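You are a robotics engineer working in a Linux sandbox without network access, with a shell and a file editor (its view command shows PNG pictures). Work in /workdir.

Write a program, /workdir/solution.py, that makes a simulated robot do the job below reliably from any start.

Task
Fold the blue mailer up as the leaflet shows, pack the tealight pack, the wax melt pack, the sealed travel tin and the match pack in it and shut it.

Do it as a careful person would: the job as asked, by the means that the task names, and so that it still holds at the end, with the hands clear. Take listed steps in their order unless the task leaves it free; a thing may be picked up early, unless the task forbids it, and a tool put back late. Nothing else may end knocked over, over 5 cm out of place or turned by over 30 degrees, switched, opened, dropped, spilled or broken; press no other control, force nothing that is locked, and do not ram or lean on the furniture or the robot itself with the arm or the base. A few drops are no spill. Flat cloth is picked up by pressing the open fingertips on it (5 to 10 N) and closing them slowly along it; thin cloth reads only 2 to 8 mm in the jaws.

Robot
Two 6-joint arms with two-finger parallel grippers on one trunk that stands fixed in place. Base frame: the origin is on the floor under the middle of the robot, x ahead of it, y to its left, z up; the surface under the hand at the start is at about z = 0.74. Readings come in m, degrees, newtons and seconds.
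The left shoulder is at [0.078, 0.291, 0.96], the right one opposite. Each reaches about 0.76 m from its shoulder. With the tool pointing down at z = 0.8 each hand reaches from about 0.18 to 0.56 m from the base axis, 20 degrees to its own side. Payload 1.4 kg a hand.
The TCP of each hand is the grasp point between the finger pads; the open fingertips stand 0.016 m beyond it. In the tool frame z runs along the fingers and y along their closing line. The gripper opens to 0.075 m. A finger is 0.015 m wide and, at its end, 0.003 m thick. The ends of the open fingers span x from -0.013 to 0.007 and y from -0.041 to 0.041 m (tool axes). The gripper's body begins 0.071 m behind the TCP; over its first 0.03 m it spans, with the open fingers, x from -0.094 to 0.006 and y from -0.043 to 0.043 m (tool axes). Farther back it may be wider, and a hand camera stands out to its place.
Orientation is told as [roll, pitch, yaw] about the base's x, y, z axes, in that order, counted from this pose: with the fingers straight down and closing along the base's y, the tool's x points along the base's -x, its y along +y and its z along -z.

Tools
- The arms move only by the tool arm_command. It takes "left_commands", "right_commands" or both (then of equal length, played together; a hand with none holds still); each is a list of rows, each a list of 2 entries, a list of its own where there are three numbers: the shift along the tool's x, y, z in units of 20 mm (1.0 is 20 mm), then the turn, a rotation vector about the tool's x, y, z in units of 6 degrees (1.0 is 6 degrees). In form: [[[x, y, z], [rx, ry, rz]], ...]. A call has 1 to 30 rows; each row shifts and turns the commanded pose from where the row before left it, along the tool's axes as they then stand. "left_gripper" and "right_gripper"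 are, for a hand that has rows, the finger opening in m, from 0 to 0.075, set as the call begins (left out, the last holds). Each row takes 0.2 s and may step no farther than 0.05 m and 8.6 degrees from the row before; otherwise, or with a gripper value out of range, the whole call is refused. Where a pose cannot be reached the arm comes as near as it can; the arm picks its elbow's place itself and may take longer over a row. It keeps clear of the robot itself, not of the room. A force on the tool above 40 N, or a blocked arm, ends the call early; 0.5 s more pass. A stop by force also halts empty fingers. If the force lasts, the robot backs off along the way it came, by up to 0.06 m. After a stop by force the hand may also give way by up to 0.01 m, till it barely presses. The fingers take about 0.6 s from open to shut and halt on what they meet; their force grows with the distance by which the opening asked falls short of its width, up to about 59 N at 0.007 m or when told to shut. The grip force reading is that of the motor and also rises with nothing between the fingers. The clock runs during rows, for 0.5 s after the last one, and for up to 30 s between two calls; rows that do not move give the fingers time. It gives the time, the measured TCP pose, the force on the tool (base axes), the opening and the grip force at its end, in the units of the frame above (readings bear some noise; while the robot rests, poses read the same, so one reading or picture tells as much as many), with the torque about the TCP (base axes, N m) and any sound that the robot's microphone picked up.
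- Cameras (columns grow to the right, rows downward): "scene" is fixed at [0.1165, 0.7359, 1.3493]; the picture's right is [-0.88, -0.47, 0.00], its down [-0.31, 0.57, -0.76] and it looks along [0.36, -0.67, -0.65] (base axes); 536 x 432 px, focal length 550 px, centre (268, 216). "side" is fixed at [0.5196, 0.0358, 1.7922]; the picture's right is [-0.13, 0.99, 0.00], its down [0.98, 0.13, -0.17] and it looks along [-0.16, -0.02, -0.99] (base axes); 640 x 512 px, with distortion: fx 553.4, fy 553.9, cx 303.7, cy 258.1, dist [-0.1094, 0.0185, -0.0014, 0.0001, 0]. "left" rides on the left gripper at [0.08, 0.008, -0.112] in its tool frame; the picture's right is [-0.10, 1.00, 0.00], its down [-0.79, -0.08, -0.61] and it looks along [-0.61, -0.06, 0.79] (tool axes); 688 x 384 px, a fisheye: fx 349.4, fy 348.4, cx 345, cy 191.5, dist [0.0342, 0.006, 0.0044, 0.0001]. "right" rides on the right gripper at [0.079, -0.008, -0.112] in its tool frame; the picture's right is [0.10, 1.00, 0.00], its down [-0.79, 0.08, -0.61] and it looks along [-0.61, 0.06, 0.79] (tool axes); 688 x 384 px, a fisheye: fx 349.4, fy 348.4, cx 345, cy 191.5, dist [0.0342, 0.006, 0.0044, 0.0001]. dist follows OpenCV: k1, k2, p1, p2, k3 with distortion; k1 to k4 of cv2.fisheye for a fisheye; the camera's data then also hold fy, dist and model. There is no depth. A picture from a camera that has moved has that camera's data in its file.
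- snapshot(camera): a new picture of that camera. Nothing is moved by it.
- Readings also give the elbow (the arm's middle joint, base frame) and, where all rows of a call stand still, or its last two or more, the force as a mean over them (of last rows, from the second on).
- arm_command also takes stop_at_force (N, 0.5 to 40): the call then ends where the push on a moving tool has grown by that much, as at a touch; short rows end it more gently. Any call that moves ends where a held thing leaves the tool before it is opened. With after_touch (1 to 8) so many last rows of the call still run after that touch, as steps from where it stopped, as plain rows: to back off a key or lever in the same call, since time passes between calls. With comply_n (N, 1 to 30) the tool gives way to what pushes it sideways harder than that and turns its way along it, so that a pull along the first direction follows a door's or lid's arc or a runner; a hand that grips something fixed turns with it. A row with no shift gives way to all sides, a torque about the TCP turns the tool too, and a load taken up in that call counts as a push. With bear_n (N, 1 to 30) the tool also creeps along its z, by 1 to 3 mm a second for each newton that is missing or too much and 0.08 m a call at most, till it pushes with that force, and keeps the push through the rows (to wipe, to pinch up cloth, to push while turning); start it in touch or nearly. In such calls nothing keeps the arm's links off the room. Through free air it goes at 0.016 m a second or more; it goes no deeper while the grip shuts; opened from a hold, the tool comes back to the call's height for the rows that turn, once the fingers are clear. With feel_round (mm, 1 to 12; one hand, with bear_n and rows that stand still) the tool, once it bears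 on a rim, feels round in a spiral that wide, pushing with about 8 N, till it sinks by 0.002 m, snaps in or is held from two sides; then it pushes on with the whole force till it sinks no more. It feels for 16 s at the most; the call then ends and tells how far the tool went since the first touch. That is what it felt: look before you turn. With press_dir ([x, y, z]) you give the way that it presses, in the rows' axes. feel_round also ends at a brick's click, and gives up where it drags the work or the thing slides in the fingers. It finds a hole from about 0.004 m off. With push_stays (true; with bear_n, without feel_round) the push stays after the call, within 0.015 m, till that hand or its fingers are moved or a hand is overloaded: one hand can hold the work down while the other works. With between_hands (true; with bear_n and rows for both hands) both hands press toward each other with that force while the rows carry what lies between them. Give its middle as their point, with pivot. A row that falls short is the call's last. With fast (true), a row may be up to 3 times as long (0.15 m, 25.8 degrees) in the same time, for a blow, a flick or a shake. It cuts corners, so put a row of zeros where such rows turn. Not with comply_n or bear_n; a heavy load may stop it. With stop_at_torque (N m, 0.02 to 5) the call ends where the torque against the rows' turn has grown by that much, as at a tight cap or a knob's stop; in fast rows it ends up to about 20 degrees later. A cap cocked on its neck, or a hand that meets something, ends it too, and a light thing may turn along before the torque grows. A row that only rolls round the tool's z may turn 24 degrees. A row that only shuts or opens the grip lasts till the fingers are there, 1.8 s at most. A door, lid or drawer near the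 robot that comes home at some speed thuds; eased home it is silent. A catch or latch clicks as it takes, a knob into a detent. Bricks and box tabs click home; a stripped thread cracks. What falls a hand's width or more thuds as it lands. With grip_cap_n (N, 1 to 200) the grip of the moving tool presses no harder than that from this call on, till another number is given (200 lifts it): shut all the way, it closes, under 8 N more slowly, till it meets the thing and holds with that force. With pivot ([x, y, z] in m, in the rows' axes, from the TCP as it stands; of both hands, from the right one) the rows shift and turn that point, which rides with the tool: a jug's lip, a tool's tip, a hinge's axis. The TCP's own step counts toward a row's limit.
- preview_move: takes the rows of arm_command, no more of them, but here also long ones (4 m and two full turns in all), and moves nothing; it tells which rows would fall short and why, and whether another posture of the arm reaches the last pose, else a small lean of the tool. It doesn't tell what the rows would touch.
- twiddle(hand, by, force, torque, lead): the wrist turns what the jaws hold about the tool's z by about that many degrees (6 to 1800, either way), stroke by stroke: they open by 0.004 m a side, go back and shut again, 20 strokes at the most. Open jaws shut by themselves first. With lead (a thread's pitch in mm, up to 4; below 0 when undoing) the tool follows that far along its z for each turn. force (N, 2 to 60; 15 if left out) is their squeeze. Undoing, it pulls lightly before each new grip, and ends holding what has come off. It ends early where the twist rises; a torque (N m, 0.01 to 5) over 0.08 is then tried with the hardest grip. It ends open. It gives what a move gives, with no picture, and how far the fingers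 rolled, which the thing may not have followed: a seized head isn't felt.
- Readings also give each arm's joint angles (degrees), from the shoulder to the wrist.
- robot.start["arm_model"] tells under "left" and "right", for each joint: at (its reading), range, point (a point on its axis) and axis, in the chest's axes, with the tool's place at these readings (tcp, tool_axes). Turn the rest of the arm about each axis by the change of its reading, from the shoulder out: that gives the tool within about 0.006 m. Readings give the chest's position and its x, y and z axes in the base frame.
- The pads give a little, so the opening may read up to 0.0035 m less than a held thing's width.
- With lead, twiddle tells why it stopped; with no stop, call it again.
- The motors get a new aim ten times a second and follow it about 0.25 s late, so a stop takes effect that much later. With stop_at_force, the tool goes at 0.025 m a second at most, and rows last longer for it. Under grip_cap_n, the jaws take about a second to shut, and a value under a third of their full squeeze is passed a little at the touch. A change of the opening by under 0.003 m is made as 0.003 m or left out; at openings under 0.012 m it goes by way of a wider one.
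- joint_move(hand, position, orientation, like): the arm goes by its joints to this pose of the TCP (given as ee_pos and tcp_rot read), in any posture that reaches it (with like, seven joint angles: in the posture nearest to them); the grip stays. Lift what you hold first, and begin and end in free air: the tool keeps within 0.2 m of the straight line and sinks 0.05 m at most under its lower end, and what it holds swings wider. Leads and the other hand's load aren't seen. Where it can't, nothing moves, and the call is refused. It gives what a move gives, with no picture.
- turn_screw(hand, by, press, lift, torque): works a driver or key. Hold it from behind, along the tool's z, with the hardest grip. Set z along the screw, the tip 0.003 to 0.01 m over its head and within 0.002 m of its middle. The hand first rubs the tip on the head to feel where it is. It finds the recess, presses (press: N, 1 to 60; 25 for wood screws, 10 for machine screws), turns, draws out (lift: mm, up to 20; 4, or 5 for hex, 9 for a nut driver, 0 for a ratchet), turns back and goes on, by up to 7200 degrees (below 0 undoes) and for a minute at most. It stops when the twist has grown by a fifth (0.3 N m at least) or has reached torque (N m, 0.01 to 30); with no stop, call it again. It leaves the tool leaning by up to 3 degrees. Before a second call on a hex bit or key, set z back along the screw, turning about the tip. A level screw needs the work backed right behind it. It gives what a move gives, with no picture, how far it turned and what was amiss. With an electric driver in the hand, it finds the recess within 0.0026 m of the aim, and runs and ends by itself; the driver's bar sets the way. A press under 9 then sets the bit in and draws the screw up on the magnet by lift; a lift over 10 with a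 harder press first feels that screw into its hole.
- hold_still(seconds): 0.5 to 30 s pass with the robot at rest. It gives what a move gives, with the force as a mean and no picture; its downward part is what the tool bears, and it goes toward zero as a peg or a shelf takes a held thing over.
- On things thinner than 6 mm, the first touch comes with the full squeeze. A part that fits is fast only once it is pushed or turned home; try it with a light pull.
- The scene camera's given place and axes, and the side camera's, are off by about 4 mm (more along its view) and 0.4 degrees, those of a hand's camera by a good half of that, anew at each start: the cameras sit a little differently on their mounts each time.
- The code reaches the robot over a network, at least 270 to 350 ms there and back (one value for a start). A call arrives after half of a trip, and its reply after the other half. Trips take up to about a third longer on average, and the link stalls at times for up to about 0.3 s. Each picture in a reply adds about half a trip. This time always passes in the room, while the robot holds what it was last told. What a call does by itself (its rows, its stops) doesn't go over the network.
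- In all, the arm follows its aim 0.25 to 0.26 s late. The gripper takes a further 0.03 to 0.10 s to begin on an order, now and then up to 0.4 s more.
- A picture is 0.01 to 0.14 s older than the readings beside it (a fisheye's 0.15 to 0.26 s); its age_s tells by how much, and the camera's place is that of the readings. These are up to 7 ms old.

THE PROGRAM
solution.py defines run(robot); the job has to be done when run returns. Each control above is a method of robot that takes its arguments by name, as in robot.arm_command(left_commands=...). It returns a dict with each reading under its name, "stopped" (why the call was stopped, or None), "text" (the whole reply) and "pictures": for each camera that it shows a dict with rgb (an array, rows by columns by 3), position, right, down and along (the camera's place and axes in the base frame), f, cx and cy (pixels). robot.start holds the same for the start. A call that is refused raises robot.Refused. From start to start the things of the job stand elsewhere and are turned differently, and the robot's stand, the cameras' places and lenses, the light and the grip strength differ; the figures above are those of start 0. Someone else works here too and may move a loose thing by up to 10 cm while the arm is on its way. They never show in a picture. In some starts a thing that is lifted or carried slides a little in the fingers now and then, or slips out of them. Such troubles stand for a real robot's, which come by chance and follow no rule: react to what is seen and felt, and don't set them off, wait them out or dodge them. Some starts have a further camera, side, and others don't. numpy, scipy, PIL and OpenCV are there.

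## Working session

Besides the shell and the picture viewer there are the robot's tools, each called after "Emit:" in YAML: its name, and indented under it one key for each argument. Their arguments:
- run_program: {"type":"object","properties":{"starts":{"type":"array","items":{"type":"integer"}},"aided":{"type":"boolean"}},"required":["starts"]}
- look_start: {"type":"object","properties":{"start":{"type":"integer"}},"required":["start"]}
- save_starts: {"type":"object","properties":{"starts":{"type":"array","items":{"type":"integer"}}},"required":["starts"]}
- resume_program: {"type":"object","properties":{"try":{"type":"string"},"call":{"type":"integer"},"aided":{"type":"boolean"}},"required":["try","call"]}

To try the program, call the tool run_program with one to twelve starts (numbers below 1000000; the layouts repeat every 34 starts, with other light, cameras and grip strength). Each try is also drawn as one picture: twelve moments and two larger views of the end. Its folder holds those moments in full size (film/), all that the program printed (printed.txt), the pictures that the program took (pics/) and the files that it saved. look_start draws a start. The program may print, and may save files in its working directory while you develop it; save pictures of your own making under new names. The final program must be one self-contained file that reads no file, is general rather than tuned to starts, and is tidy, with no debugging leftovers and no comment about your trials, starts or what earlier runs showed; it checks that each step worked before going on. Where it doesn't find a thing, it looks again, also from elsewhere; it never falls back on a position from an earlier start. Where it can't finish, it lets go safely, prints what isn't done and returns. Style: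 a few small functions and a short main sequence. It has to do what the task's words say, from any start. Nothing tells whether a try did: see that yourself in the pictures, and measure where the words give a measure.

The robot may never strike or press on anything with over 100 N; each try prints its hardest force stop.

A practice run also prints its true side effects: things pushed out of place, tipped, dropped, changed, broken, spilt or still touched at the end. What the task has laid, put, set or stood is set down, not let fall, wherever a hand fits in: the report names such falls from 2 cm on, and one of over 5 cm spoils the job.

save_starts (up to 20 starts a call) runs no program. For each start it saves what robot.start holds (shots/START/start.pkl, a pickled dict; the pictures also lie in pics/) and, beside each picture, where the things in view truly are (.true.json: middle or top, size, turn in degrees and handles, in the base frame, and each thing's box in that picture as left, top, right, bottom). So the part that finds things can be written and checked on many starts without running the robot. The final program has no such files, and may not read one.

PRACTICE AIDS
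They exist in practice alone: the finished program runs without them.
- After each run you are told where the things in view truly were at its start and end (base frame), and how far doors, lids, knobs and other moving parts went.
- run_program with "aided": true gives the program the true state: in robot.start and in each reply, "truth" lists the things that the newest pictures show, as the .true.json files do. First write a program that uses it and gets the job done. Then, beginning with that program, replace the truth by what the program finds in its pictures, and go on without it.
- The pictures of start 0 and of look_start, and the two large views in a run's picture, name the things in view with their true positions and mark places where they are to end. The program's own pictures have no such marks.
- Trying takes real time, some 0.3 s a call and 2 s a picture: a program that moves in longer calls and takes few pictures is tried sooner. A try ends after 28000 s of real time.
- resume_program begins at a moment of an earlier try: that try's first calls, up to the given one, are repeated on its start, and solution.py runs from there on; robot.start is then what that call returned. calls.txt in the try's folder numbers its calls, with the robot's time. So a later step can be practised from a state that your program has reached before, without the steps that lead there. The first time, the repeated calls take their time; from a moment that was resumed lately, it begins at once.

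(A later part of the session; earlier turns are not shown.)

```bash
cd /workdir; grep -n "" runs/078_start76/log.txt | sed -n '/===== raise_front/,/===== fold_ears/p' | cut -c1-220; echo; for f in runs/0{69,72,74,78}_start*/log.txt; do echo -n "$f: "; grep "LOOK raise_front/push_front_wall" $f | sed 's/.*LOOK//' | grep -o "front=[0-9]*([0-9?]*)" | tr '\n' ' '; grep -m1 "face_robot/pinch" $f | cut -d'|' -f2 | tr '\n' ' ';  grep "face_robot/pinch" $f | sed -n 2p | grep -o "w[0-9.]*$" | tr '\n' ' '; echo; done
```

```text
154: 231.1 c137 ===== raise_front
155: 235.8 c138   raise_front/push_front_wall  | R -0 173 259 e -0 3 -1 F -0.2 0.6 0.2 w45.5
156: 237.4 c139   push_front_wall/slip_under_front  | R 1 56 258 e 1 4 1 F -0.4 0.7 -0.2 w45.5
157: 241.5 c140   push_front_wall/slip_under_front  | R -1 177 149 e -1 -0 4 F 2.1 -1.6 -3.2 w45.5
158: 244.1 c141   push_front_wall/slip_under_front  | L 70 -93 5 e 2 -1 2 F 0.1 0.9 -0.7 w0.0
159: 248.1 c142   push_front_wall/slip_under_front  | R -1 81 254 e -1 1 -2 F -0.5 0.4 0.6 w45.5
160: 250.1 c143   raise_front/push_front_wall  | R -49 6 202 e 1 6 2 F -0.8 0.4 -0.2 w0.0
161: 251.7 c144   hold/hover  | R -22 23 101 e -2 2 7 F -0.2 0.1 -2.0 w0.0
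162: 251.7 c147 #47 LOOK hold/hover n404 ag1.00 at 380 55 185 err 4 1 -1 TILT10 bearR=-20(-6) 0.7s
163: 257.6 c148   push_front_wall/hold  | R -22 23 3 e -2 2 -1 F -0.7 0.4 -17.2 w0.0
164: 260.4 c149   push_front_wall/sweep  | L 65 -85 35 e -3 6 1 F 0.3 1.8 4.1 w0.0 | R -22 22 3 e -2 1 -1 F -0.4 -1.6 -22.9 w0.0
165: 260.4 c149     felt front 50>56.8 T3.9
166: 261.9 c150   push_front_wall/sweep  | L 69 -76 35 e 1 -6 -11 F -0.3 4.2 3.2 w0.0 | R -21 24 2 e -1 3 -2 F -0.9 -1.7 -20.9 w0.0
167: 261.9 c150     felt front 80>67.9 T5.1
168: 263.6 c151   push_front_wall/sweep  | L 70 -52 41 e 2 0 -6 F -0.5 5.2 0.9 w0.0 | R -21 25 1 e -1 4 -3 F -0.9 -2.8 -22.2 w0.0
169: 263.6 c151     felt front 103>104.4 T5.0
170: 265.3 c152   push_front_wall/sweep  | L 71 -32 36 e 3 0 -3 F -0.7 4.5 -2.1 w0.0 | R -21 24 1 e -1 3 -3 F -0.9 -2.2 -19.4 w0.0
171: 265.3 c152     felt front 130>132.2 T4.8
172: 267.1 c153   push_front_wall/sweep  | L 70 -25 30 e 2 -3 1 F -0.2 3.8 -6.3 w0.0 | R -21 24 1 e -1 3 -3 F -0.9 -0.8 -16.6 w0.0
173: 267.1 c153     felt front 147>143.7 T7.2
174: 268.2 c154   push_front_wall/sweep  | L 71 -25 29 e 3 -3 -0 F -0.2 4.3 -7.2 w0.0 | R -21 24 1 e -1 3 -3 F -0.8 -1.2 -16.7 w0.0
175: 268.2 c154     felt front 147>144.7 T8.3
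176: 269.3 c155   push_front_wall/sweep  | L 71 -25 29 e 3 -3 -0 F -0.5 4.4 -7.8 w0.0 | R -21 24 1 e -1 3 -3 F -0.7 -1.5 -16.6 w0.0
177: 269.3 c155     felt front 147>145.0 T8.8
178: 270.3 c156   push_front_wall/sweep  | L 71 -25 29 e 3 -3 -1 F -0.6 4.6 -8.1 w0.0 | R -21 24 1 e -1 3 -3 F -0.7 -1.8 -16.9 w0.0
179: 270.3 c156     felt front 147>145.4 T9.2
180: 271.4 c157   push_front_wall/sweep  | L 70 -25 28 e 2 -3 -1 F -0.4 4.9 -8.4 w0.0 | R -21 24 1 e -1 3 -3 F -0.6 -1.9 -16.7 w0.0
181: 271.4 c157     felt front 147>146.1 T9.7
182: 275.4 c158   raise_front/push_front_wall  | L 54 -175 64 e -2 0 -6 F 0.1 -1.1 1.6 w0.0 | R -21 24 1 e -1 3 -3 F -0.7 0.3 -16.7 w0.0
183: 278.7 c159   push_front_wall/let_go  | R -24 22 91 e -4 1 -3 F -0.2 0.2 1.1 w0.0
184: 278.7 c162 #50 LOOK raise_front/push_front_wall n466 ag0.99 at 383 49 183 err 4 -2 0 front=75(80) bearR=-19(-6) 0.6s
185: 278.7 c162 ===== fold_ears

runs/069_start1/log.txt:  R -7 -57 28 e 3 1 3 F 0.1 -0.4 -1.5 w40.0 w2.0 
runs/069_start15/log.txt:  L -32 -61 31 e -2 -3 6 F 0.3 0.1 -1.7 w40.1 w2.3 
runs/069_start17/log.txt:  R -29 -58 30 e 1 0 5 F 0.2 0.3 -1.0 w39.9 w2.1 
runs/069_start19/log.txt:  R -30 -60 29 e -0 -2 4 F 0.3 0.0 -1.0 w40.1 w2.3 
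runs/069_start20/log.txt:  R -27 -57 29 e 3 1 4 F 0.4 0.0 -1.1 w40.1 w2.0 
runs/069_start21/log.txt:  L -34 -60 30 e -4 -2 5 F 0.4 0.3 -1.3 w39.9 w2.1 
runs/069_start22/log.txt:  L -29 -61 28 e 1 -3 3 F 0.5 -0.3 -1.2 w40.0 w2.1 
runs/069_start23/log.txt:  L -29 -58 27 e 1 -0 2 F 0.2 -0.1 -0.7 w40.0 w2.0 
runs/069_start25/log.txt:  L -29 -61 29 e 1 -3 4 F 0.7 -0.3 -1.6 w40.0 w2.2 
runs/069_start27/log.txt:  R -29 -57 31 e 1 1 6 F 0.6 -0.0 -1.7 w40.0 w2.3 
runs/069_start28/log.txt:  R -28 -58 29 e 2 -0 4 F 0.5 -0.1 -1.2 w40.0 w2.2 
runs/069_start7/log.txt:  R -32 -57 31 e -2 1 6 F 0.7 -0.4 -2.0 w39.9 w2.2 
runs/072_start22/log.txt: 
runs/074_start40/log.txt: front=87(85)  L -28 -60 30 e 2 -2 5 F 0.4 -0.9 -1.6 w40.0 w2.2 
runs/074_start44/log.txt: front=87(84)  R -28 -56 31 e 2 2 6 F 0.2 -0.3 -1.5 w39.9 w2.1 
runs/074_start45/log.txt: front=87(84)  L -28 -59 31 e 2 -1 6 F 0.6 -0.5 -1.8 w40.0 w2.2 
runs/074_start46/log.txt: front=87(85)  R -30 -58 28 e -0 -0 3 F 0.2 -0.3 -1.1 w39.9 w2.2 
runs/074_start47/log.txt: front=86(85)  L -27 -58 30 e 3 0 5 F 0.7 -0.6 -1.7 w39.9 w2.1 
runs/074_start48/log.txt: front=88(85)  L -30 -59 31 e 0 -1 6 F 0.1 -0.1 -1.5 w40.1 w2.3 
runs/074_start49/log.txt: front=88(85)  L -27 -56 26 e 3 2 1 F 0.1 -0.4 -0.5 w40.0 w2.0 
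runs/074_start50/log.txt: front=87(84)  R -10 -58 26 e 0 -0 1 F -0.1 -0.2 -0.4 w40.0 w2.1 
runs/074_start52/log.txt: front=86(84)  L -6 -57 30 e 4 1 5 F -0.3 -0.4 -1.4 w39.9 w2.3 
runs/074_start53/log.txt: front=87(85)  R -28 -56 29 e 2 2 4 F 0.2 -0.5 -1.4 w40.0 w2.2 
runs/074_start54/log.txt: front=88(86)  R -27 -58 29 e 3 0 4 F 0.4 -0.6 -1.5 w40.0 w2.2 
runs/074_start55/log.txt: front=87(86)  L -28 -61 30 e 2 -3 5 F 0.4 -0.3 -1.4 w40.0 w2.1 
runs/078_start61/log.txt: front=88(86)  R -29 -57 30 e 1 1 5 F 0.1 -0.5 -1.5 w40.0 w2.2 
runs/078_start68/log.txt: front=90(88)  L -31 -55 29 e -1 3 4 F -0.2 -0.1 -1.0 w39.9 w2.1 
runs/078_start69/log.txt: front=88(85)  R -28 -58 29 e 2 0 4 F 0.4 -0.3 -1.3 w40.0 w2.2 
runs/078_start70/log.txt: front=86(84)  R -31 -59 31 e -1 -1 6 F 0.4 -0.2 -1.8 w40.0 w2.2 
runs/078_start71/log.txt: front=87(84)  R -30 -58 30 e -0 -0 5 F 0.4 -0.2 -1.4 w40.0 w2.2 
runs/078_start72/log.txt: front=89(86)  L -28 -59 28 e 2 -1 3 F 0.4 -0.5 -1.2 w40.0 w2.3 
runs/078_start73/log.txt: front=87(85)  R -28 -58 32 e 2 -0 7 F 0.8 -0.5 -2.2 w40.0 w2.3 
runs/078_start74/log.txt: front=90(87)  L -27 -57 30 e 3 1 5 F 0.6 -0.8 -1.7 w39.9 w2.3 
runs/078_start75/log.txt: front=88(86)  R -30 -57 29 e 0 1 4 F 0.4 -0.4 -1.4 w40.0 w2.2 
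runs/078_start76/log.txt: front=75(80)  R -22 -70 48 e 8 -12 23 F 0.8 0.0 -5.8 w40.0 w0.0 
runs/078_start77/log.txt: front=87(84)  R -29 -58 28 e 1 -0 3 F 0.5 -0.2 -1.2 w40.0 w2.2 
runs/078_start78/log.txt: front=86(84)  R -27 -57 29 e 3 1 4 F 0.6 -0.4 -1.3 w40.0 w2.2 
```

```bash
cd /workdir; cat src/turn.py; cat src/blank.py; cat src/pack.py
```

```text
from items import *

SHOULDER = {'L': np.array([0.078, 0.291, TABLE]), 'R': np.array([0.078, -0.291, TABLE])}
POSTURES = (0, 0.06, 0.87, 0, 0, 0), (0.06, 0, 0.84, 30, -15, -20), (-0.03, 0.12, 0.83, 40, 0, 20), \
    (0.03, 0.02, 0.85, 10, -25, 60), (-0.04, 0, 0.86, 0, 5, 90), (0.05, 0.12, 0.82, 15, -10, 40)
NEARER, FACING = np.array([0.392, 0, -np.pi / 2]), np.array([0.42, 0, -np.pi / 2])
LEAST_DEPTH = 0.56
EAR_FRONT, EAR_BACK, TUCK_SIDE, NOTCH = ((150, -64), (1, -1)), ((150, 64), (1, 1)), ((84, 231), (4, 3)), ((0, -111), (0, -1))


class Room:
    """Where there is room to work, judged from how the things lie at the start."""

    def __init__(self, place, items):
        rim, spots = apply(lying(place), RIM_POINT), np.array(list(items.values()))
        self.near, self.far = min(rim[:, 0].min(), spots[:, 0].min() - 0.02), max(rim[:, 0].max() + 0.008, LEAST_DEPTH)
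        self.left, self.right = max(0.305, spots[:, 1].max()), min(-0.305, spots[:, 1].min())
        lid_left = np.cos(place[2]) > 0
        self.sideways = np.array([min(0.39, self.far - 0.219), -0.06 if lid_left else 0.06, np.radians(-8 if lid_left else -172)])

    def admits(self, T):
        """Whether a hand at T keeps off the slope of the leaflet's stand."""
        x, y, z = apply(T, HULL).T
        return ((x < self.far - 0.005 + 0.58 * (z - TABLE)) | (abs(y) > 0.33)).all()


def seek_mailer(job):
    for x, y in ((0.28, 0.33), (0.25, 0.15), (0.3, 0.45)):
        job.rig.move(**{s: pose([x, -SIGN[s] * y, 0.95], turn(Z, SIGN[s] * 100 * y) @ DOWN) for s in 'LR'}, grip=dict(L=75, R=75), **TRAVEL)
        views = [job.rig.view(camera) for camera in (*job.rig.fixed, 'left', 'right')]
        place = find_mailer([view(job.belief.x) for _, view in views], {})
        if place is not None:
            job.belief.reset('place', place, (0.015, 0.015, 0.06))
            job.belief.update(views[:-2])
            return
    raise Failed('the mailer is nowhere to be seen')


def calibrate(job, side):
    """Learns an arm's errors from pictures of the flat blank."""
    hand, s = job.rig.hands[side], -SIGN[side]
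    x, y, _ = job.belief.get('place')
    for dx, dy, z, lean, pitch, spin in POSTURES:
        T = pose([np.clip(x, 0.38, 0.45) + dx, np.clip(y, -0.07, 0.07) + s * dy, z], turn(X, -s * lean) @ turn(Y, pitch) @ turn(Z, -s * spin) @ DOWN)
        if hand.reaches(T):
            job.rig.move(**{side: T}, wait=1, **TRAVEL)
            pic = job.rig.robot.snapshot(camera=hand.name)['pictures'][hand.name]
            shift = None if hand.shift.any() else hand.tip_shift(pic)
            hand.shift = hand.shift if shift is None else shift
            job.belief.update([(hand.name, hand.view(pic))], (24, 12, 6, 3, 2))
    job.rig.move(**{side: PARK[side]}, **TRAVEL)


def survey(job):
    seek_mailer(job)
    for side in 'LR':
        calibrate(job, side)
    seek_items(job, ITEMS)
    job.room = Room(job.belief.get('place'), job.items)


def route(job, goal):
    """Places on the mailer's way to goal that keep it off the leaflet's stand."""
    start = job.belief.get('place')
    change = goal - start
    change[2] = (change[2] + np.pi) % (2 * np.pi) - np.pi
    rim = carried(frames_of(np.eye(4), job.belief.angles())[RIM_PANEL], RIM_POINT)
    way = [start + s * change for s in np.linspace(0, 1, 2 + int(max(abs(change / (0.015, 0.015, 0.08)))))]
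    return [start] + [place - X * max(0, apply(lying(place), rim[rim[:, 2] < 0.06])[:, 0].max() - job.room.far) for place in way[1:]]


def work_space(job, turning=False):
    """Discs (x, y, radius) that the mailer and the fingers will sweep."""
    room = job.room
    discs = [(*FACING[:2], 0.2)] + [(FACING[0] + dx, dy, 0.06) for dx in (-0.05, 0.03) for dy in (-0.21, 0.21)]
    if turning:
        way = route(job, room.sideways)
        discs += [(*p[:2], 0.008) for place in way[1:] for p in apply(lying(place), RIM_POINT[::2])]
        discs += [(*place[:2], 0.19) for place in way] + [(*apply(lying(room.sideways), (0, 0.27, 0))[:2], 0.06)]
        swing = np.linspace(room.sideways, NEARER, 10)
        discs += [(*apply(lying(place), (x, y, 0))[:2], 0.04) for place in swing for x in (-0.195, 0.195) for y in (-0.04, 0.04)]
    return np.array(discs)


def finger_at(side, P):
    """A hand with its closed fingertips at P, leant as the reach asks."""
    out = (P - SHOULDER[side]) * (1, 1, 0)
    R = turn(np.cross(Z, out), -np.interp(np.linalg.norm(out), (0.4, 0.62), (0, 40))) @ turn(Z, SIGN[side] * 80) @ DOWN
    return pose(P - R @ TIP, R)


def nook_pairs(place):
    """Pairs of opposite inside corners of the blank, as (point, way out) for the left and the right hand."""
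    for first, second in ((EAR_FRONT, EAR_BACK), (EAR_FRONT, TUCK_SIDE), (NOTCH, TUCK_SIDE)):
        for s in (1, -1):
            pair = [(np.array([side * x, y, 0]) / 1000, unit([side * u, v, 0])) for side, ((x, y), (u, v)) in ((s, first), (-s, second))]
            yield dict(zip('RL', sorted(pair, key=lambda nook: apply(lying(place), nook[0])[1])))


def leads(job, nooks, way):
    """How many places of the way the fingertips can lead the blank through in these corners."""
    for k, place in enumerate(way):
        tips = {side: apply(lying(place), nooks[side][0]) for side in 'LR'}
        if tips['L'][1] < tips['R'][1] + 0.08 or not all(
                P[0] > job.room.near + 0.005 and job.rig.hands[side].reaches(finger_at(side, P), HULL) for side, P in tips.items()):
            return k
    return len(way)


def lead_blank(job, nooks, goal):
    """Sets a fingertip in each of two corners of the blank and leads it over the table toward goal."""
    def tips(place, out=0.0, up=0.0):
        return {side: apply(lying(place), point + out * way_out + up * Z) for side, (point, way_out) in nooks.items()}

    def spots(place, out=0.0, up=0.0, squeeze=0.0, down=0.0, coming=None):
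        at = tips(place, out, up)
        drag = {side: 0 if coming is None else 0.6 * down * unit(P - tips(coming)[side]) for side, P in at.items()}
        return {side: (finger_at(side, P), squeeze * unit(at[OTHER[side]] - P) - down * Z + drag[side], P) for side, P in at.items()}

    def go(stages, **options):
        job.rig.move(**{side: [stage[side] for stage in stages] for side in 'LR'}, **options)
    above = spots(job.belief.get('place'), 0.014, 0.06)
    if any(apart(job.rig.hands[side].true(), above[side][0])[0] > 0.15 for side in 'LR'):
        job.park()
    go([above], grip=dict(L=0, R=0), **TRAVEL)
    job.look(0.006)
    way = route(job, goal)
    way = way[:leads(job, nooks, way)]
    if len(way) > 1:
        go([spots(way[0], 0.014, 0.02), spots(way[0], 0.014), spots(way[0], 0.012, 0, 0, 4), spots(way[0], 0, 0, 3.5, 4)], step=0.01)
        for k in range(0, len(way) - 1, 4):
            end = way[k:k + 5][-1]
            go([spots(place, 0, 0, 3, 3.5, coming) for coming, place in zip(way[k:], way[k + 1:k + 5])], step=0.01)
            if max(np.linalg.norm(apply(job.rig.hands[side].true(), TIP) - P) for side, P in tips(end).items()) > 0.03:
                break
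        go([spots(end, 0.003, 0, 0, 2), spots(end, 0.012, 0.006), spots(end, 0.014, 0.06)], step=0.015)
        job.belief.reset('place', end, (0.008, 0.008, 0.06))
        job.look()


def turn_blank(job):
    """Lays the flat blank with its lid to one side, where both hands can get at its walls."""
    goal = job.room.sideways
    for _ in range(9):
        way = route(job, goal)
        if (abs(way[-1] - way[0]) < (0.014, 0.02, 0.1)).all():
            return
        lead_blank(job, max(nook_pairs(way[0]), key=lambda nooks: leads(job, nooks, way)), goal)
    raise Failed('the blank does not turn')


def lay_out(job):
    clear_table(job, work_space(job, True))
    turn_blank(job)
from base import *

TABLE = 0.74
CARD = 0.0025
TIN = 'sealed travel tin'
ITEMS = {'tealight pack': (82, 42, 19), 'wax melt pack': (75, 40, 18), TIN: (50, 50, 21), 'match pack': (56, 36, 17)}


def mirrored(points):
    return points + [(-x, y) for x, y in points[::-1]]


def build_panels():
    """name -> (parent, point on the crease, its axis, outline) in mm, in the flat blank's frame; the base tips about its back edge."""
    X, Y = np.array([1.0, 0, 0]), np.array([0, 1.0, 0])
    panels = {
        'base': (None, (0, 59), -X, mirrored([(93, -59), (93, 59)])),
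        'front': ('base', (0, -59), -X, mirrored([(0, -106), (6, -108), (9, -112), (10, -116.5), (90, -116.5), (90, -59)])),
        'back': ('base', (0, 59), X, mirrored([(90, 59), (90, 117)])),
        'lid': ('back', (0, 117), X, mirrored([(82, 117), (82, 231.4)])),
        'tuck': ('lid', (0, 231.4), X, mirrored([(77.5, 231.4), (77.5, 264), (75, 273), (69, 280), (60, 283)])),
    }
    ear = [(90, 62), (140, 62), (145, 66), (145, 98), (121, 112), (90, 115)]
    for side, s in (('L', -1), ('R', 1)):
        parts = {
            'outer': ('base', 93.2, [(93.2, -59.5), (151.2, -59.5), (151.2, 59.5), (93.2, 59.5)]),
            'top': ('outer' + side, 151.2, [(151.2, -55.5), (158, -55.5), (158, 55.5), (151.2, 55.5)]),
            'inner': ('top' + side, 158, [(158, -55.5), (214, -52.5), (214, 52.5), (158, 55.5)]),
            'fear': ('front', 90, [(x, -y) for x, y in ear[::-1]]),
            'bear': ('back', 90, ear),
            'wing': ('lid', 82, [(82, 120), (92, 122), (103, 129), (113, 139), (122, 152), (131, 168), (131, 207), (82, 225)]),
        }
        for name, (parent, x, outline) in parts.items():
            panels[name + side] = (parent, (s * x, 0), -s * Y, [(s * u, v) for u, v in outline][::s])
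    return panels


PANELS = build_panels()


def crease_pose(name, angle):
    _, point, axis, _ = PANELS[name]
    R, p = turn(axis, angle), np.array([*point, CARD * 500]) / 1000
    return pose(p - R @ p, R)


def panel_pose(name, angles):
    parent = PANELS[name][0]
    return (panel_pose(parent, angles) if parent else np.eye(4)) @ crease_pose(name, angles[name])


def panel_poses(angles):
    poses = {}
    for name, (parent, *_) in PANELS.items():
        poses[name] = poses.get(parent, np.eye(4)) @ crease_pose(name, angles.get(name, 0.0))
    return poses
from sides import *

BERTHS = {'tealight pack': (31, 30, -15), 'wax melt pack': (33, -19, 4), TIN: (44, 28, -15), 'match pack': (42, -25, 4)}
ENTRY = aim(90, 0, -20)


def in_mailer(job, name):
    """Whether the hand's camera shows the item's colour on the mailer's floor."""
    pic = job.rig.view(NAME[SIDE[name]])[1](job.belief.x)
    floor = np.array([(x, y, 15) for x in range(-76, 77, 4) for y in range(-52, 57, 4)]) / 1000
    return sample(item_mask(pic['rgb'], name), project(pic, apply(job.belief.place(), floor))[None]).sum() > 20


def gate(job, height):
    return job.spot((175, -35, height), aim(90, 0, -12))


def lower_into_mailer(job, name):
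    """Lowers the held item near the middle with the hand leant away from the lid, then takes it to its berth."""
    x, y, lean = BERTHS[name]
    for _ in range(3):
        job.work([job.spot((x - 14, y * 0.4, 85), ENTRY)])
        job.look(0.006, (NAME[job.worker], 'scene'))
        job.work([job.spot((x - 14, y * 0.4, 36), ENTRY)], step=0.012)
        if job.feel(job.worker)[0][2] < 46:
            floor = 6 + ITEMS[name][1] / 2 * np.sin(np.radians(abs(lean)))
            job.work([job.spot((x, y, floor + 22), aim(90, 0, lean))], step=0.008)
            berth = job.spot((x, y, floor), aim(90, 0, lean))[0]
            set_down(job, name, berth)
            ease_grip(job, name, berth)
            job.work([job.spot((x, y, floor + 22), aim(90, 0, lean)), job.spot((x, y * 0.4, 45), ENTRY), job.spot((x, y * 0.4, 85), ENTRY)], step=0.012)
            return
        x -= 8
    raise Failed('the %s catches on a wall' % name)


def pack_item(job, name):
    if pick(job, name, upright=True) is None:
        put_aside(job, name, work_space(job))
        return False
    job.work([raised(job.rig.hands[job.worker].true(), 40)])
    job.fly({job.worker: gate(job, 45)[0]})
    job.work([gate(job, 85)])
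    if holds(job, name):
        lower_into_mailer(job, name)
    job.rig.send({}, grip={job.worker: 75}, wait=2, grip_cap_n=200)
    done = in_mailer(job, name)
    job.work([gate(job, 85)], **TRAVEL)
    if not done:
        seek_items(job, [name])
    return done


def pack_items(job):
    face_robot(job)
    for name in ITEMS:
        job.sides(SIDE[name])
        for _ in range(4):
            if name not in job.packed:
                job.park(job.helper)
                if pack_item(job, name):
                    job.packed.add(name)
                    job.items[name] = job.belief.get('place')
        if name not in job.packed:
            raise Failed('the %s does not get into the mailer' % name)
    job.park()
    job.look(0.008)
```

```bash
cd /workdir; grep -h "/pinch " runs/07[48]_start*/log.txt | grep -o "[a-z_]*/pinch.* w[0-9.]*$" | awk '{w=substr($NF,2)+0; if (w<20) print $1, w}' | sort | uniq -c; echo; grep -n "" runs/078_start72/log.txt | sed -n '/===== shut_lid/,$p' | grep -v "wedge\|felt" | cut -c1-230 | tail -42
```

```text
      4 face_robot/pinch 0
      1 face_robot/pinch 2
      5 face_robot/pinch 2.1
     13 face_robot/pinch 2.2
      5 face_robot/pinch 2.3
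      1 face_robot/pinch 2.4
      4 face_robot/pinch 2.5
      5 face_robot/pinch 2.6
      1 face_robot/pinch 2.7
      3 hand_over/pinch 2
     13 hand_over/pinch 2.1
     37 hand_over/pinch 2.2
     15 hand_over/pinch 2.3
      1 hand_over/pinch 2.4

457: 860.3 c481   shut_lid/bring_lid_down  | L -2 -9 119 e 1 5 1 F 0.6 0.4 -1.2 w40.0 | R -85 -48 63 e -4 3 3 F 3.6 -0.9 -8.4 w0.0
459: 863.2 c482   shut_lid/bring_lid_down  | R -170 -53 88 e 0 -2 -2 F -0.8 -0.2 0.8 w0.0
460: 864.9 c483   shut_lid/bring_lid_down  | L -2 -16 110 e 1 5 1 F 0.7 -0.3 -0.8 w40.0
462: 866.4 c484   shut_lid/bring_lid_down  | L -2 -21 102 e 1 5 1 F 0.9 -0.4 -0.8 w40.3
464: 866.4 c485 !! shut_lid/bring_lid_down stopped in row 3 (left hand): the held thing left the tool; the commanded pose is now the measured one
465: 869.2 c486   shut_lid/bring_lid_down  | L -3 -24 99 e 0 6 7 F -0.9 1.8 -4.4 w40.3
467: 870.8 c487   shut_lid/bring_lid_down  | L -3 -30 87 e 0 3 4 F -0.5 1.7 -4.1 w40.3
469: 872.1 c488   shut_lid/bring_lid_down  | L -2 -32 80 e 2 2 1 F -0.1 1.5 -3.8 w40.3
471: 872.1 c489 !! shut_lid/bring_lid_down stopped in row 7 (left hand): the held thing left the tool; the commanded pose is now the measured one
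472: 876.2 c490   shut_lid/bring_lid_down  | L 1 -42 76 e 5 -7 -5 F -0.4 -0.3 -3.0 w39.7
473: 877.6 c491   shut_lid/press_lid  | L 1 -47 75 e 4 1 -6 F 0.6 -1.1 -1.6 w63.8
475: 882.2 c492   shut_lid/press_lid  | L 2 -46 73 e 6 4 8 F -2.9 -2.3 -16.3 w63.8
477: 888.3 c493   shut_lid/press_lid  | L 1 -39 176 e 4 -1 -7 F -0.2 0.4 1.7 w63.8
478: 891.9 c494   park/fly  | L 318 -139 176 e 1 -3 2 F -0.4 0.3 -1.4 w63.8 | R -341 -104 172 e 2 -1 -3 F -0.1 -0.0 2.5 w0.0
479: 891.9 c498 #156 LOOK attempt/shut_lid n506 ag0.90 at 405 7 267 err 4 -5 -0 lid=76(81) tuck=80(97) 1.2s
480: 891.9 c498 !! WITHDRAW the lid does not stay shut
481: 891.9 c499 #157 PEEK failed at 405 7 267 front=93(90) back=89(?) lid=76(81) tuck=80(97) outerL=90(90) topL=80(80) innerL=99(99) fearL=90(?) bearL=90(?) wingL=90(92) outerR=90(90) topR=80(81) innerR=99(?) fearR=90(?) bearR=90(
482: 896.9 c500   park/fly  | L 315 -147 177 e 1 -2 2 F -0.4 0.2 -1.9 w63.8
483: 896.9 c500 joint_move
484: 899.1 c502   park/fly  | R -341 -105 173 e 3 0 -2 F -0.2 -0.2 1.5 w0.0
485: 899.1 c502 joint_move
486: 900.1 c507 #161 LOOK attempt/regain n522 ag0.96 at 405 7 266 tuck=83(97) 1.2s
487: 906.9 c508   shut_lid/fly  | L 2 -47 149 e 2 -2 -1 F -0.1 -0.3 0.4 w63.8
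488: 909.9 c509   shut_lid/press_lid  | L 7 -61 71 e 11 -11 -8 F -1.1 0.0 -3.3 w63.8
490: 914.6 c510   shut_lid/press_lid  | L 8 -60 63 e 11 -8 1 F -2.9 -1.8 -15.4 w63.5
492: 920.7 c511   shut_lid/press_lid  | L -4 -42 176 e -1 -0 -5 F 0.7 -0.4 2.2 w63.8
493: 924.3 c512   park/fly  | L 313 -146 175 e -2 -0 1 F 0.1 -0.2 -0.2 w63.8 | R -345 -104 175 e -1 1 -0 F 0.4 -0.1 0.2 w0.0
494: 924.3 c516 #165 LOOK attempt/shut_lid n486 ag0.89 at 406 6 266 lid=73(92) tuck=86(88) 1.1s
495: 924.3 c516 !! WITHDRAW the lid does not stay shut
496: 924.3 c517 #166 PEEK failed at 406 6 266 front=93(89) back=91(91) lid=73(92) tuck=86(?) outerL=89(90) topL=80(80) innerL=99(99) fearL=90(?) bearL=90(?) wingL=90(?) outerR=89(90) topR=80(81) innerR=99(98) fearR=90(?) bearR=90(
497: 929.1 c518   park/fly  | L 313 -146 175 e -2 0 0 F 0.2 -0.2 -0.0 w63.8
498: 929.1 c518 joint_move
499: 931.2 c520   park/fly  | R -344 -105 174 e -1 1 -0 F 0.4 -0.1 0.2 w0.0
500: 931.2 c520 joint_move
501: 932.3 c525 #170 LOOK attempt/regain n564 ag0.97 at 406 6 267 lid=85(92) tuck=83(88) 1.6s
502: 939.2 c526   shut_lid/fly  | L 4 -45 149 e 4 -0 -1 F -0.7 0.1 -0.3 w63.8
503: 942.4 c527   shut_lid/press_lid  | L 9 -63 67 e 12 -13 -12 F -0.7 0.2 -1.9 w63.8
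505: 947.0 c528   shut_lid/press_lid  | L 9 -61 63 e 12 -10 1 F -2.8 -1.7 -15.3 w63.5
507: 953.1 c529   shut_lid/press_lid  | L -4 -42 176 e -0 -2 -5 F 0.7 -0.4 2.1 w63.8
508: 956.7 c530   park/fly  | L 315 -146 174 e -1 1 -1 F 0.2 -0.2 0.8 w63.8 | R -343 -106 174 e -1 0 -0 F 0.3 0.0 0.4 w0.0
509: 956.7 c534 #174 LOOK attempt/shut_lid n527 ag0.96 at 407 4 267 lid=85(92) 1.5s
510: 956.7 c537 #177 PEEK end at 407 4 267 front=93(89) back=91(91) lid=85(92) tuck=83(88) outerL=91(90) topL=80(80) innerL=99(99) fearL=90(?) bearL=90(?) wingL=90(?) outerR=90(90) topR=80(81) innerR=99(98) fearR=90(?) bearR=90(?)
```

```bash
cd /workdir; sed -n 1,281p src/see.py
```

```text
from base import *
from blank import *

SLOTS = [[(sx * 84, sy * 18.5), (sx * 84, sy * 43.5), (sx * 89, sy * 43.5), (sx * 89, sy * 18.5)][::sx * sy] for sx in (-1, 1) for sy in (-1, 1)]


def edge_samples(spacing=4.0):
    """Points along every panel's outline: panel number, point, direction of the edge."""
    rows = []
    for k, (name, panel) in enumerate(PANELS.items()):
        for outline in [panel[3]] + (SLOTS if name == 'base' else []):
            for a, b in zip(np.array(outline, float), np.roll(outline, -1, 0)):
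                n = int(np.linalg.norm(b - a) / spacing)
                rows += [[k, *(a + (b - a) * (i + 0.5) / n) / 1000, CARD / 2, *unit(b - a), 0] for i in range(n)]
    rows = np.array(rows)
    return rows[:, 0].astype(int), rows[:, 1:4], rows[:, 4:]


def rim_samples():
    """The corners of every panel, and enough points between them to follow a fisheye's bend."""
    rows = np.array([[k, *(a + (b - a) * s) / 1000, CARD / 2] for k, panel in enumerate(PANELS.values())
                     for a, b in zip(np.array(panel[3], float), np.roll(panel[3], -1, 0))
                     for s in np.linspace(0, 1, 1 + int(np.linalg.norm(b - a) / 25), endpoint=False)])
    return rows[:, 0].astype(int), rows[:, 1:]


def panel_masks():
    masks = np.zeros((len(PANELS), 900, 900), np.uint8)
    for mask, (name, panel) in zip(masks, PANELS.items()):
        for outline, value in [(panel[3], 1)] + [(s, 0) for s in SLOTS if name == 'base']:
            cv2.fillPoly(mask, [np.int32((np.array(outline) + (225, 140)) * 32)], value, shift=4)
    return masks


EDGE_PANEL, EDGE_POINT, EDGE_ALONG = edge_samples()
RIM_PANEL, RIM_POINT = rim_samples()
COMPASS = np.array([f(np.arange(24) * np.pi / 12) for f in (np.cos, np.sin)])
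MASKS = panel_masks()


def cast(frames, origin, rays):
    """For rays from origin: the number of the first panel met (-1: none) and how far along the ray it is."""
    first, depth = np.full(len(rays), -1), np.full(len(rays), np.inf)
    for k, T in enumerate(frames):
        o, d = T[:3, :3].T @ (origin - T[:3, 3]), rays @ T[:3, :3]
        t = (CARD / 2 - o[2]) / (d[:, 2] + 1e-12)
        cell = np.clip((o[:2] + t[:, None] * d[:, :2] + (0.225, 0.14)) * 2000 + 0.5, 0, 899).astype(int)
        hit = (t > 0) & (t < depth) & (MASKS[k, cell[:, 1], cell[:, 0]] > 0)
        first[hit], depth[hit] = k, t[hit]
    return first, depth


def frames_of(M, angles):
    return np.array([M @ T for T in panel_poses(angles).values()])


def carried(frames, points):
    return np.einsum('nij,nj->ni', frames[:, :3, :3], points) + frames[:, :3, 3]


def camera_pose(pic):
    return pose(pic['position'], Rot.from_matrix(np.array([pic['right'], pic['down'], pic['along']]).T).as_matrix())


def posed(pic, C):
    return dict(pic, position=C[:3, 3], right=C[:3, 0], down=C[:3, 1], along=C[:3, 2])


def sample(image, uv):
    uv = uv.astype(np.float32)
    return cv2.remap(image, uv[..., 0], uv[..., 1], cv2.INTER_LINEAR, borderMode=cv2.BORDER_REPLICATE)


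def blueness(rgb):
    rgb = rgb.astype(np.float32)
    return (rgb[..., 2] - rgb[..., 0]) / (rgb[..., 2] + rgb[..., 0] + 12)


def find_edges(pic, frames, reach):
    """Seeks the blank's visible outline in a picture, up to reach pixels from where the model puts it."""
    F, eye = frames[EDGE_PANEL], np.asarray(pic['position'])
    P, along, normal = carried(F, EDGE_POINT), carried(F, EDGE_ALONG) - F[:, :3, 3], F[:, :3, 2]
    out = np.cross(P - eye, along)
    out *= (np.sign(np.sum(out * np.cross(along, normal), 1)) / (np.linalg.norm(out, axis=1) + 1e-12))[:, None]
    face = np.sign(np.sum(out * normal, 1))[:, None] * CARD / 2
    own, near = cast(frames, eye, P - 0.0012 * out - eye)
    behind, _ = cast(frames, eye, P + 0.002 * out - eye)
    P = P + face * normal
    uv = project(pic, P)
    t = project(pic, P + 0.001 * along) - uv
    n = np.c_[t[:, 1], -t[:, 0]] / (np.linalg.norm(t, axis=1, keepdims=True) + 1e-9)
    n *= np.sign(np.sum(n * (project(pic, P + 0.001 * out) - uv), 1))[:, None]
    h, w = pic['rgb'].shape[:2]
    ok = (own == EDGE_PANEL) & (behind < 0) & (uv > 3).all(1) & (uv < (w - 4, h - 4)).all(1) & ((P - eye) @ pic['along'] > 0.02)
    if ok.sum() < 5:
        return None
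    i = np.flatnonzero(ok)
    s = np.arange(-reach - 3, reach + 3.1, 0.5)
    side = np.c_[n[i, 1], -n[i, 0]][:, None]
    line = uv[i, None] + s[None, :, None] * n[i, None]
    rgb = sum(sample(pic['rgb'], line + d * side).astype(np.float32) for d in (-1, 0, 1)) / 3
    blue, red = blueness(rgb), rgb[..., 0]
    fall = (blue[:, 2:-10] - blue[:, 10:-2]) * (blue[:, :-12] > 0.06) * (blue[:, 12:] < -0.03) * (red[:, 12:] > 50)
    j = np.argmax(fall * np.exp(-0.25 * (s[6:-6] / reach) ** 2), 1)
    rows = np.arange(len(i))[:, None]
    window = (rgb[..., 0] - 0.5 * rgb[..., 2])[rows, j[:, None] + np.arange(13)]
    low, high = window[:, :6].min(1, keepdims=True), window[:, 7:].max(1, keepdims=True)
    rise = np.clip((window - low) / (high - low + 1e-6), 0, 1)
    rise[np.arange(13) < np.argmin(window[:, :6], 1)[:, None]] = 0
    rise[np.arange(13) > 7 + np.argmax(window[:, 7:], 1)[:, None]] = 1
    offset = s[6 + j] + 3.25 - 0.5 * rise.sum(1)
    good = fall[rows[:, 0], j] > 0.12
    i, offset = i[good], offset[good]
    return dict(panel=EDGE_PANEL[i], point=EDGE_POINT[i] + face[i] * [0, 0, 1], uv=uv[i] + offset[:, None] * n[i], normal=n[i], sought=int(ok.sum()))


def edge_misfit(pic, frames, e):
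    return np.sum((project(pic, carried(frames[e['panel']], e['point'])) - e['uv']) * e['normal'], 1)


def twist(x):
    return pose(x[:3], cv2.Rodrigues(x[3:6])[0])


def find_tip(pic, guess):
    """The pixel of the dark fingertip's apex near guess, or None."""
    u, v = np.int32(guess) - (24, 22)
    light = cv2.resize(pic['rgb'][v:v + 50, u:u + 48].max(2).astype(np.float32), None, fx=4, fy=4, interpolation=cv2.INTER_CUBIC)
    finger, ground = np.percentile(light[150:], 15), np.median(light[:30])
    if ground < 1.5 * finger + 10:
        return None
    _, labels = cv2.connectedComponents(np.uint8(light < (finger + ground) / 2))
    rows, cols = np.nonzero(labels == np.argmax(np.bincount(labels[-1], minlength=2)[1:]) + 1)
    if len(rows) < 800 or rows.min() < 8:
        return None
    top = rows < rows.min() + 10
    return np.array([u + (cols[top].mean() + 0.5) / 4 - 0.5, v + rows.min() / 4 - 0.5])


def tints(rgb):
    """Each pixel's redness and blueness, counted from the table's."""
    light = np.log(cv2.GaussianBlur(rgb, (3, 3), 0).astype(np.float32) + 6)
    red, blue = light[..., 0] - light[..., 1], light[..., 2] - light[..., 1]
    wood = (rgb.max(2) > 70) & (abs(red - 0.1) < 0.17) & (abs(blue + 0.21) < 0.12)
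    if wood.sum() < 500:
        return red - 0.09, blue + 0.19
    return red - np.median(red[wood]), blue - np.median(blue[wood])


def card_map(pic):
    """At a third of the size: 1 where a picture shows blue card, -1 where it shows the table, 0 where there is no telling."""
    rgb = pic['rgb']
    red, blue = tints(rgb)
    other = np.float32((rgb.max(2) > 75) & (blue - red < 0.12) & (blue > -0.17) & (abs(red - 0.07) < 0.17))
    for finger in pic.get('fingers', ()):
        cv2.fillConvexPoly(other, cv2.convexHull(np.int32(finger)), 0)
    card = (red < -0.2) & (blue > 0.22) & (rgb.max(2) > 25)
    return cv2.resize(card - other, (rgb.shape[1] // 3, rgb.shape[0] // 3), interpolation=cv2.INTER_AREA)


def silhouette(pic, shape, frames):
    mask = np.zeros(shape, np.uint8)
    uv = np.int32(np.clip((project(pic, carried(frames[RIM_PANEL], RIM_POINT)) - 1) / 3, -900, 900) * 16)
    for outline in np.split(uv, np.flatnonzero(np.diff(RIM_PANEL)) + 1):
        cv2.fillPoly(mask, [outline], 1, shift=4)
    return mask


def cover(pic, shown, frames):
    """How much blue card the model's silhouette covers in a picture, less all else that it covers."""
    return float(shown[silhouette(pic, shown.shape, frames) > 0].sum())


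def overhang(pic, frames):
    """How much blue card sticks out of the model's silhouette, as a share of it."""
    card = np.uint8(card_map(pic) > 0.5)
    mask = silhouette(pic, card.shape, frames)
    labels = cv2.connectedComponents(card | mask)[1]
    return np.sum(np.isin(labels, labels[mask > 0]) & (cv2.dilate(mask, np.ones((3, 3))) == 0)) / (mask.sum() + 50)


def climb(score, start, steps, halvings=3):
    """Pattern search for the highest score."""
    best, top = np.array(start, float), score(start)
    for level in range(halvings):
        for _ in range(12):
            before = top
            for step in np.vstack([np.diag(steps), -np.diag(steps)]) / 2 ** level:
                value = score(best + step)
                if value > top:
                    best, top = best + step, value
            if top == before:
                break
    return top, best


def on_table(pic, uv, z=TABLE):
    """The point at height z that a pixel shows."""
    ahead = np.asarray(pic['position']) + np.asarray(pic['along']) * min(0.5, (pic['position'][2] - z) / max(0.2, -pic['along'][2]))
    return least_squares(lambda p: project(pic, [*p, z]) - uv, ahead[:2], x_scale=0.01, max_nfev=30).x


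def find_mailer(pics, angles):
    """The mailer's place, sought over the whole table."""
    maps = [card_map(pic) for pic in pics]
    grid = np.array([(x, y, TABLE) for x in np.arange(0.14, 0.72, 0.01) for y in np.arange(-0.45, 0.46, 0.01)])
    blue = sum(cv2.remap(m, *np.float32((project(pic, grid) - 1) / 3).T[:, None], cv2.INTER_LINEAR)[0] for pic, m in zip(pics, maps)) > 0.5
    if blue.sum() < 120:
        return None
    shape = frames_of(np.eye(4), angles)
    centre = carried(shape[RIM_PANEL], RIM_POINT).mean(0) * (1, 1, 0)

    def score(p):
        frames = lying(p) @ pose(-centre) @ shape
        return sum(cover(pic, m, frames) for pic, m in zip(pics, maps))
    middle = np.median(grid[blue, :2], 0)
    seeds = [climb(score, [*middle, yaw], (0.02, 0.02, 0.15), 1) for yaw in np.arange(12) * np.pi / 6]
    best = climb(score, max(seeds, key=lambda s: s[0])[1], (0.01, 0.01, 0.06))[1]
    return np.array([*apply(lying(best), -centre)[:2], best[2]])


def item_mask(rgb, name):
    red, blue = tints(rgb)
    mask = {'tealight pack': lambda: (red + 1.2 * np.maximum(blue, 0) < -0.1) & (blue > -0.55),
            'wax melt pack': lambda: (blue > 0.21) & (red > -0.025) & (red < 0.35),
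            'sealed travel tin': lambda: (blue < -0.17) & (red > -0.1) & (red < 0.14 - 0.2 * blue),
            'match pack': lambda: red > 0.24 - 0.3 * np.minimum(blue, 0) - 0.09 * (rgb[..., 0] > 244) * (blue > -0.05)}[name]() & (rgb.max(2) > 25)
    if name == TIN:
        gleam = (rgb[..., :2].min(2) > 240) & (cv2.dilate(np.uint8(mask), np.ones((25, 25))) > 0)
        mask |= gleam & (np.median(rgb[..., 1]) < 205)
    return cv2.morphologyEx(cv2.medianBlur(np.uint8(mask), 3), cv2.MORPH_CLOSE, np.ones((3, 3)))


def item_points(name):
    length, width, height = ITEMS[name]
    if name == TIN:
        rim = COMPASS.T * width / 2
    else:
        rim = np.array([(x * length / 2, y * width / 2) for x in (-1, 0, 1) for y in (-1, 0, 1)])
    return np.array([(*p, z) for p in rim for z in (0, height)]) / 1000


def lying(place):
    return pose([place[0], place[1], TABLE], turn([0, 0, 1], np.degrees(place[2])))


def lightness(pic, name, T):
    """How light an item's top is against the table round it."""
    top = np.array([(x, y, 1) for x in np.linspace(-0.35, 0.35, 7) for y in np.linspace(-0.3, 0.3, 5)]) * ITEMS[name] / 1000
    ring = np.c_[COMPASS.T * 0.06, np.zeros(24)]
    top, ring = (sample(pic['rgb'], project(pic, apply(T, P))[None])[0].max(1) for P in (top, ring))
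    return np.percentile(top, 60) / (np.percentile(ring, 60) + 1)


def looks_right(pic, mask, name, place, known):
    """Tells an item from shadows and cups of its tint. Only near its known place may a pack be dark, as in the hand's shadow."""
    light = lightness(pic, name, lying(place))
    if name == TIN:
        top = apply(lying(place), item_points(name)[1::2] * (0.8, 0.8, 1))
        return light * sample(mask, project(pic, top)[None]).mean() > 0.42
    return light > 0.93 or (known is not None and np.linalg.norm(place[:2] - known[:2]) < 0.04)


def find_item(pic, name, known=None):
    """Fits an item's outline to each patch of its colour. Gives (misfit, place) for each."""
    mask, points, found = item_mask(pic['rgb'], name), item_points(name), []
    count, labels, stats, centres = cv2.connectedComponentsWithStats(mask)
    for k in sorted(range(1, count), key=lambda k: -stats[k, 4])[:6]:
        centre = on_table(pic, centres[k], TABLE + 0.012)
        if stats[k, 4] < 50 or not (0.1 < centre[0] < 0.85 and abs(centre[1]) < 0.6):
            continue
        seen = (np.argwhere(labels == k)[:, ::-1] @ COMPASS).max(0) + 0.3

        def misfit(place):
            return (project(pic, apply(lying(place), points)) @ COMPASS).max(0) - seen
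        size = np.mean(seen + np.roll(seen, 12))
        fits = [least_squares(misfit, [*centre, yaw], x_scale=(0.01, 0.01, 0.3), loss='soft_l1', max_nfev=20) for yaw in (0.1, 1.1, 2.1)[:1 if name == TIN else 3]]
        fit = min(fits, key=lambda f: f.cost)
        if looks_right(pic, mask, name, fit.x, known):
            found.append((max(0, np.mean(abs(fit.fun)) - 0.3) / size, fit.x))
    return found
```

```bash
cd /workdir; ls tools /tmp/*.py | tr '\n' ' '; echo; for f in runs/0{69,74,78}_start*/log.txt; do echo -n "$(echo $f | cut -c6-16): "; sed -n '/===== shut_lid/,$p' $f | grep -A3 "press_lid" | grep "wedge" | tail -2 | sed 's/.*wedge//' | tr '\n' ' '; grep "LOOK attempt/shut_lid\|LOOK shut_lid" $f | sed 's/.*shut_lid//' | grep -o "ag[0-9.]*\| lid=[0-9]*([0-9?]*)" | tr '\n' ' '; echo; done; cat tools/logs.py | head -40
```

```text
/tmp/a1.py /tmp/bl.py /tmp/col.py /tmp/col2.py /tmp/d.py /tmp/d1.py /tmp/d10.py /tmp/d11.py /tmp/d12.py /tmp/d13.py /tmp/d14.py /tmp/d15.py /tmp/d16.py /tmp/d17.py /tmp/d18.py /tmp/d19.py /tmp/d2.py /tmp/d20.py /tmp/d21.py /tmp/d3.py /tmp/d4.py /tmp/d5.py /tmp/d6.py /tmp/d7.py /tmp/d8.py /tmp/d9.py /tmp/e.py /tmp/e1.py /tmp/e10.py /tmp/e2.py /tmp/e22.py /tmp/e3.py /tmp/e4.py /tmp/e5.py /tmp/e6.py /tmp/e7.py /tmp/e8.py /tmp/e9.py /tmp/ear.py /tmp/ears.py /tmp/ext.py /tmp/g.py /tmp/g1.py /tmp/h1.py /tmp/it.py /tmp/it2.py /tmp/it3.py /tmp/k1.py /tmp/k2.py /tmp/latch.py /tmp/lk.py /tmp/m1.py /tmp/m2.py /tmp/o1.py /tmp/p1.py /tmp/p2.py /tmp/p3.py /tmp/p4.py /tmp/p5.py /tmp/plan.py /tmp/plot.py /tmp/r1.py /tmp/r2.py /tmp/r3.py /tmp/s.py /tmp/st.py /tmp/t1.py /tmp/t2.py /tmp/tv.py /tmp/v.py /tmp/w1.py /tmp/x.py /tmp/x1.py  tools: ang.py armid.py armid2.py armid3.py cam.py cands.py cards.py dry.py ed.py err.py forces.py geo.py inbox.py itemset.py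 keep.py keep2.py kins.py lastin.py lg.sh logs.py mk.sh model.py mont.py pics.py pnp.py replay.py sum.sh tab.py top.py 
069_start1/:  lid 84 tuck 12  lid 93 tuck -7 ag0.96  lid=100(91) 
069_start15:  lid 85 tuck 13  lid 92 tuck -2 ag0.94  lid=109(91) 
069_start17: 
069_start19:  lid 86 tuck 9  lid 93 tuck -6 ag0.95  lid=87(91) 
069_start20:  lid 84 tuck 15  lid 93 tuck -6 ag0.97  lid=101(91) 
069_start21:  lid 86 tuck 7  lid 93 tuck -8 ag0.96  lid=105(91) 
069_start22:  lid 78 tuck 16  lid 77 tuck 31 ag0.95 ag0.95 ag0.94 ag0.94 
069_start23:  lid 85 tuck 12  lid 93 tuck -4 ag0.92  lid=96(91) 
069_start25:  lid 84 tuck 16  lid 94 tuck -8 ag0.97  lid=93(91) 
069_start27:  lid 86 tuck 7  lid 93 tuck -8 ag0.95  lid=85(91) 
069_start28:  lid 86 tuck 9  lid 93 tuck -7 ag0.96  lid=89(91) 
069_start7/:  lid 86 tuck 13  lid 93 tuck -4 ag0.96  lid=88(91) 
074_start40:  lid 88 tuck -5  lid 91 tuck -9 ag0.91  lid=79(91) ag0.97  lid=85(92) 
074_start44:  lid 85 tuck 14  lid 94 tuck -9 ag0.96  lid=87(91) 
074_start45:  lid 89 tuck -2  lid 93 tuck -8 ag0.96  lid=93(91) 
074_start46:  lid 86 tuck 6  lid 95 tuck -12 ag0.96  lid=100(91) 
074_start47:  lid 84 tuck 17  lid 93 tuck -7 ag0.96  lid=101(91) 
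074_start48:  lid 85 tuck 12  lid 93 tuck -6 ag0.98  lid=98(91) 
074_start49:  lid 88 tuck 4  lid 93 tuck -8 ag0.98  lid=106(91) 
074_start50:  lid 86 tuck 10  lid 93 tuck -6 ag0.96  lid=89(91) 
074_start52:  lid 87 tuck 3  lid 93 tuck -6 ag0.96  lid=106(91) 
074_start53:  lid 85 tuck 14  lid 94 tuck -8 ag0.95  lid=88(91) 
074_start54:  lid 85 tuck 11  lid 94 tuck -9 ag0.97  lid=106(91) 
074_start55:  lid 85 tuck 9  lid 92 tuck -5 ag0.97  lid=108(91) 
078_start61:  lid 75 tuck 59  lid 94 tuck -8 ag0.95  lid=104(91) 
078_start68:  lid 86 tuck 8  lid 93 tuck -7 ag0.78  lid=105(91) 
078_start69:  lid 88 tuck 2  lid 93 tuck -5 ag0.95  lid=88(91) 
078_start70:  lid 83 tuck 20  lid 92 tuck -5 ag0.98  lid=96(91) 
078_start71:  lid 87 tuck 5  lid 94 tuck -8 ag0.96  lid=92(91) 
078_start72:  lid 88 tuck -4  lid 91 tuck -7 ag0.90  lid=76(81) ag0.89  lid=73(92) ag0.96  lid=85(92) 
078_start73:  lid 86 tuck 8  lid 93 tuck -8 ag0.97  lid=94(91) 
078_start74:  lid 84 tuck 15  lid 94 tuck -9 ag0.95  lid=90(91) 
078_start75:  lid 85 tuck 13  lid 94 tuck -6 ag0.97  lid=93(91) 
078_start76: 
078_start77:  lid 85 tuck 17  lid 93 tuck -6 ag0.97  lid=106(91) 
078_start78:  lid 88 tuck 2  lid 94 tuck -8 ag0.97  lid=93(91) 
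import sys,glob,pickle; sys.path.insert(0,'/workdir/src'); sys.path.insert(0,'/workdir/tools')
from base import *
from mont import mont
def folder(run):
    run,_,start=str(run).partition('.')
    return sorted(glob.glob('/workdir/runs/%s%s'%('*' if run=='-' else '%03d_'%int(run),'start'+start if start else '*')))[-1]
def entry(run,i):
    L=pickle.load(open(folder(run)+'/log_%03d.pkl'%i,'rb'))
    if L['pic']['rgb'].ndim<3: L['pic']['rgb']=cv2.imdecode(L['pic']['rgb'],1)[...,::-1].copy()
    return L
if __name__=='__main__':
    # logs.py cols scale RUN:i,j RUN:k-l ...
    a=sys.argv; ims=[];lab=[]
    for spec in a[3:]:
        run,idx=spec.split(':')
        for part in idx.split(','):
            r=[int(v) for v in part.split('-')]
            for i in range(r[0],r[-1]+1):
                L=entry(run,i); ims.append(L['pic']['rgb'][...,::-1]); lab.append(f"{run}:{i} {L['tag'].split('/')[-1]}")
    mont(ims,int(a[1]),'/workdir/view/a.png',float(a[2]),lab)
```

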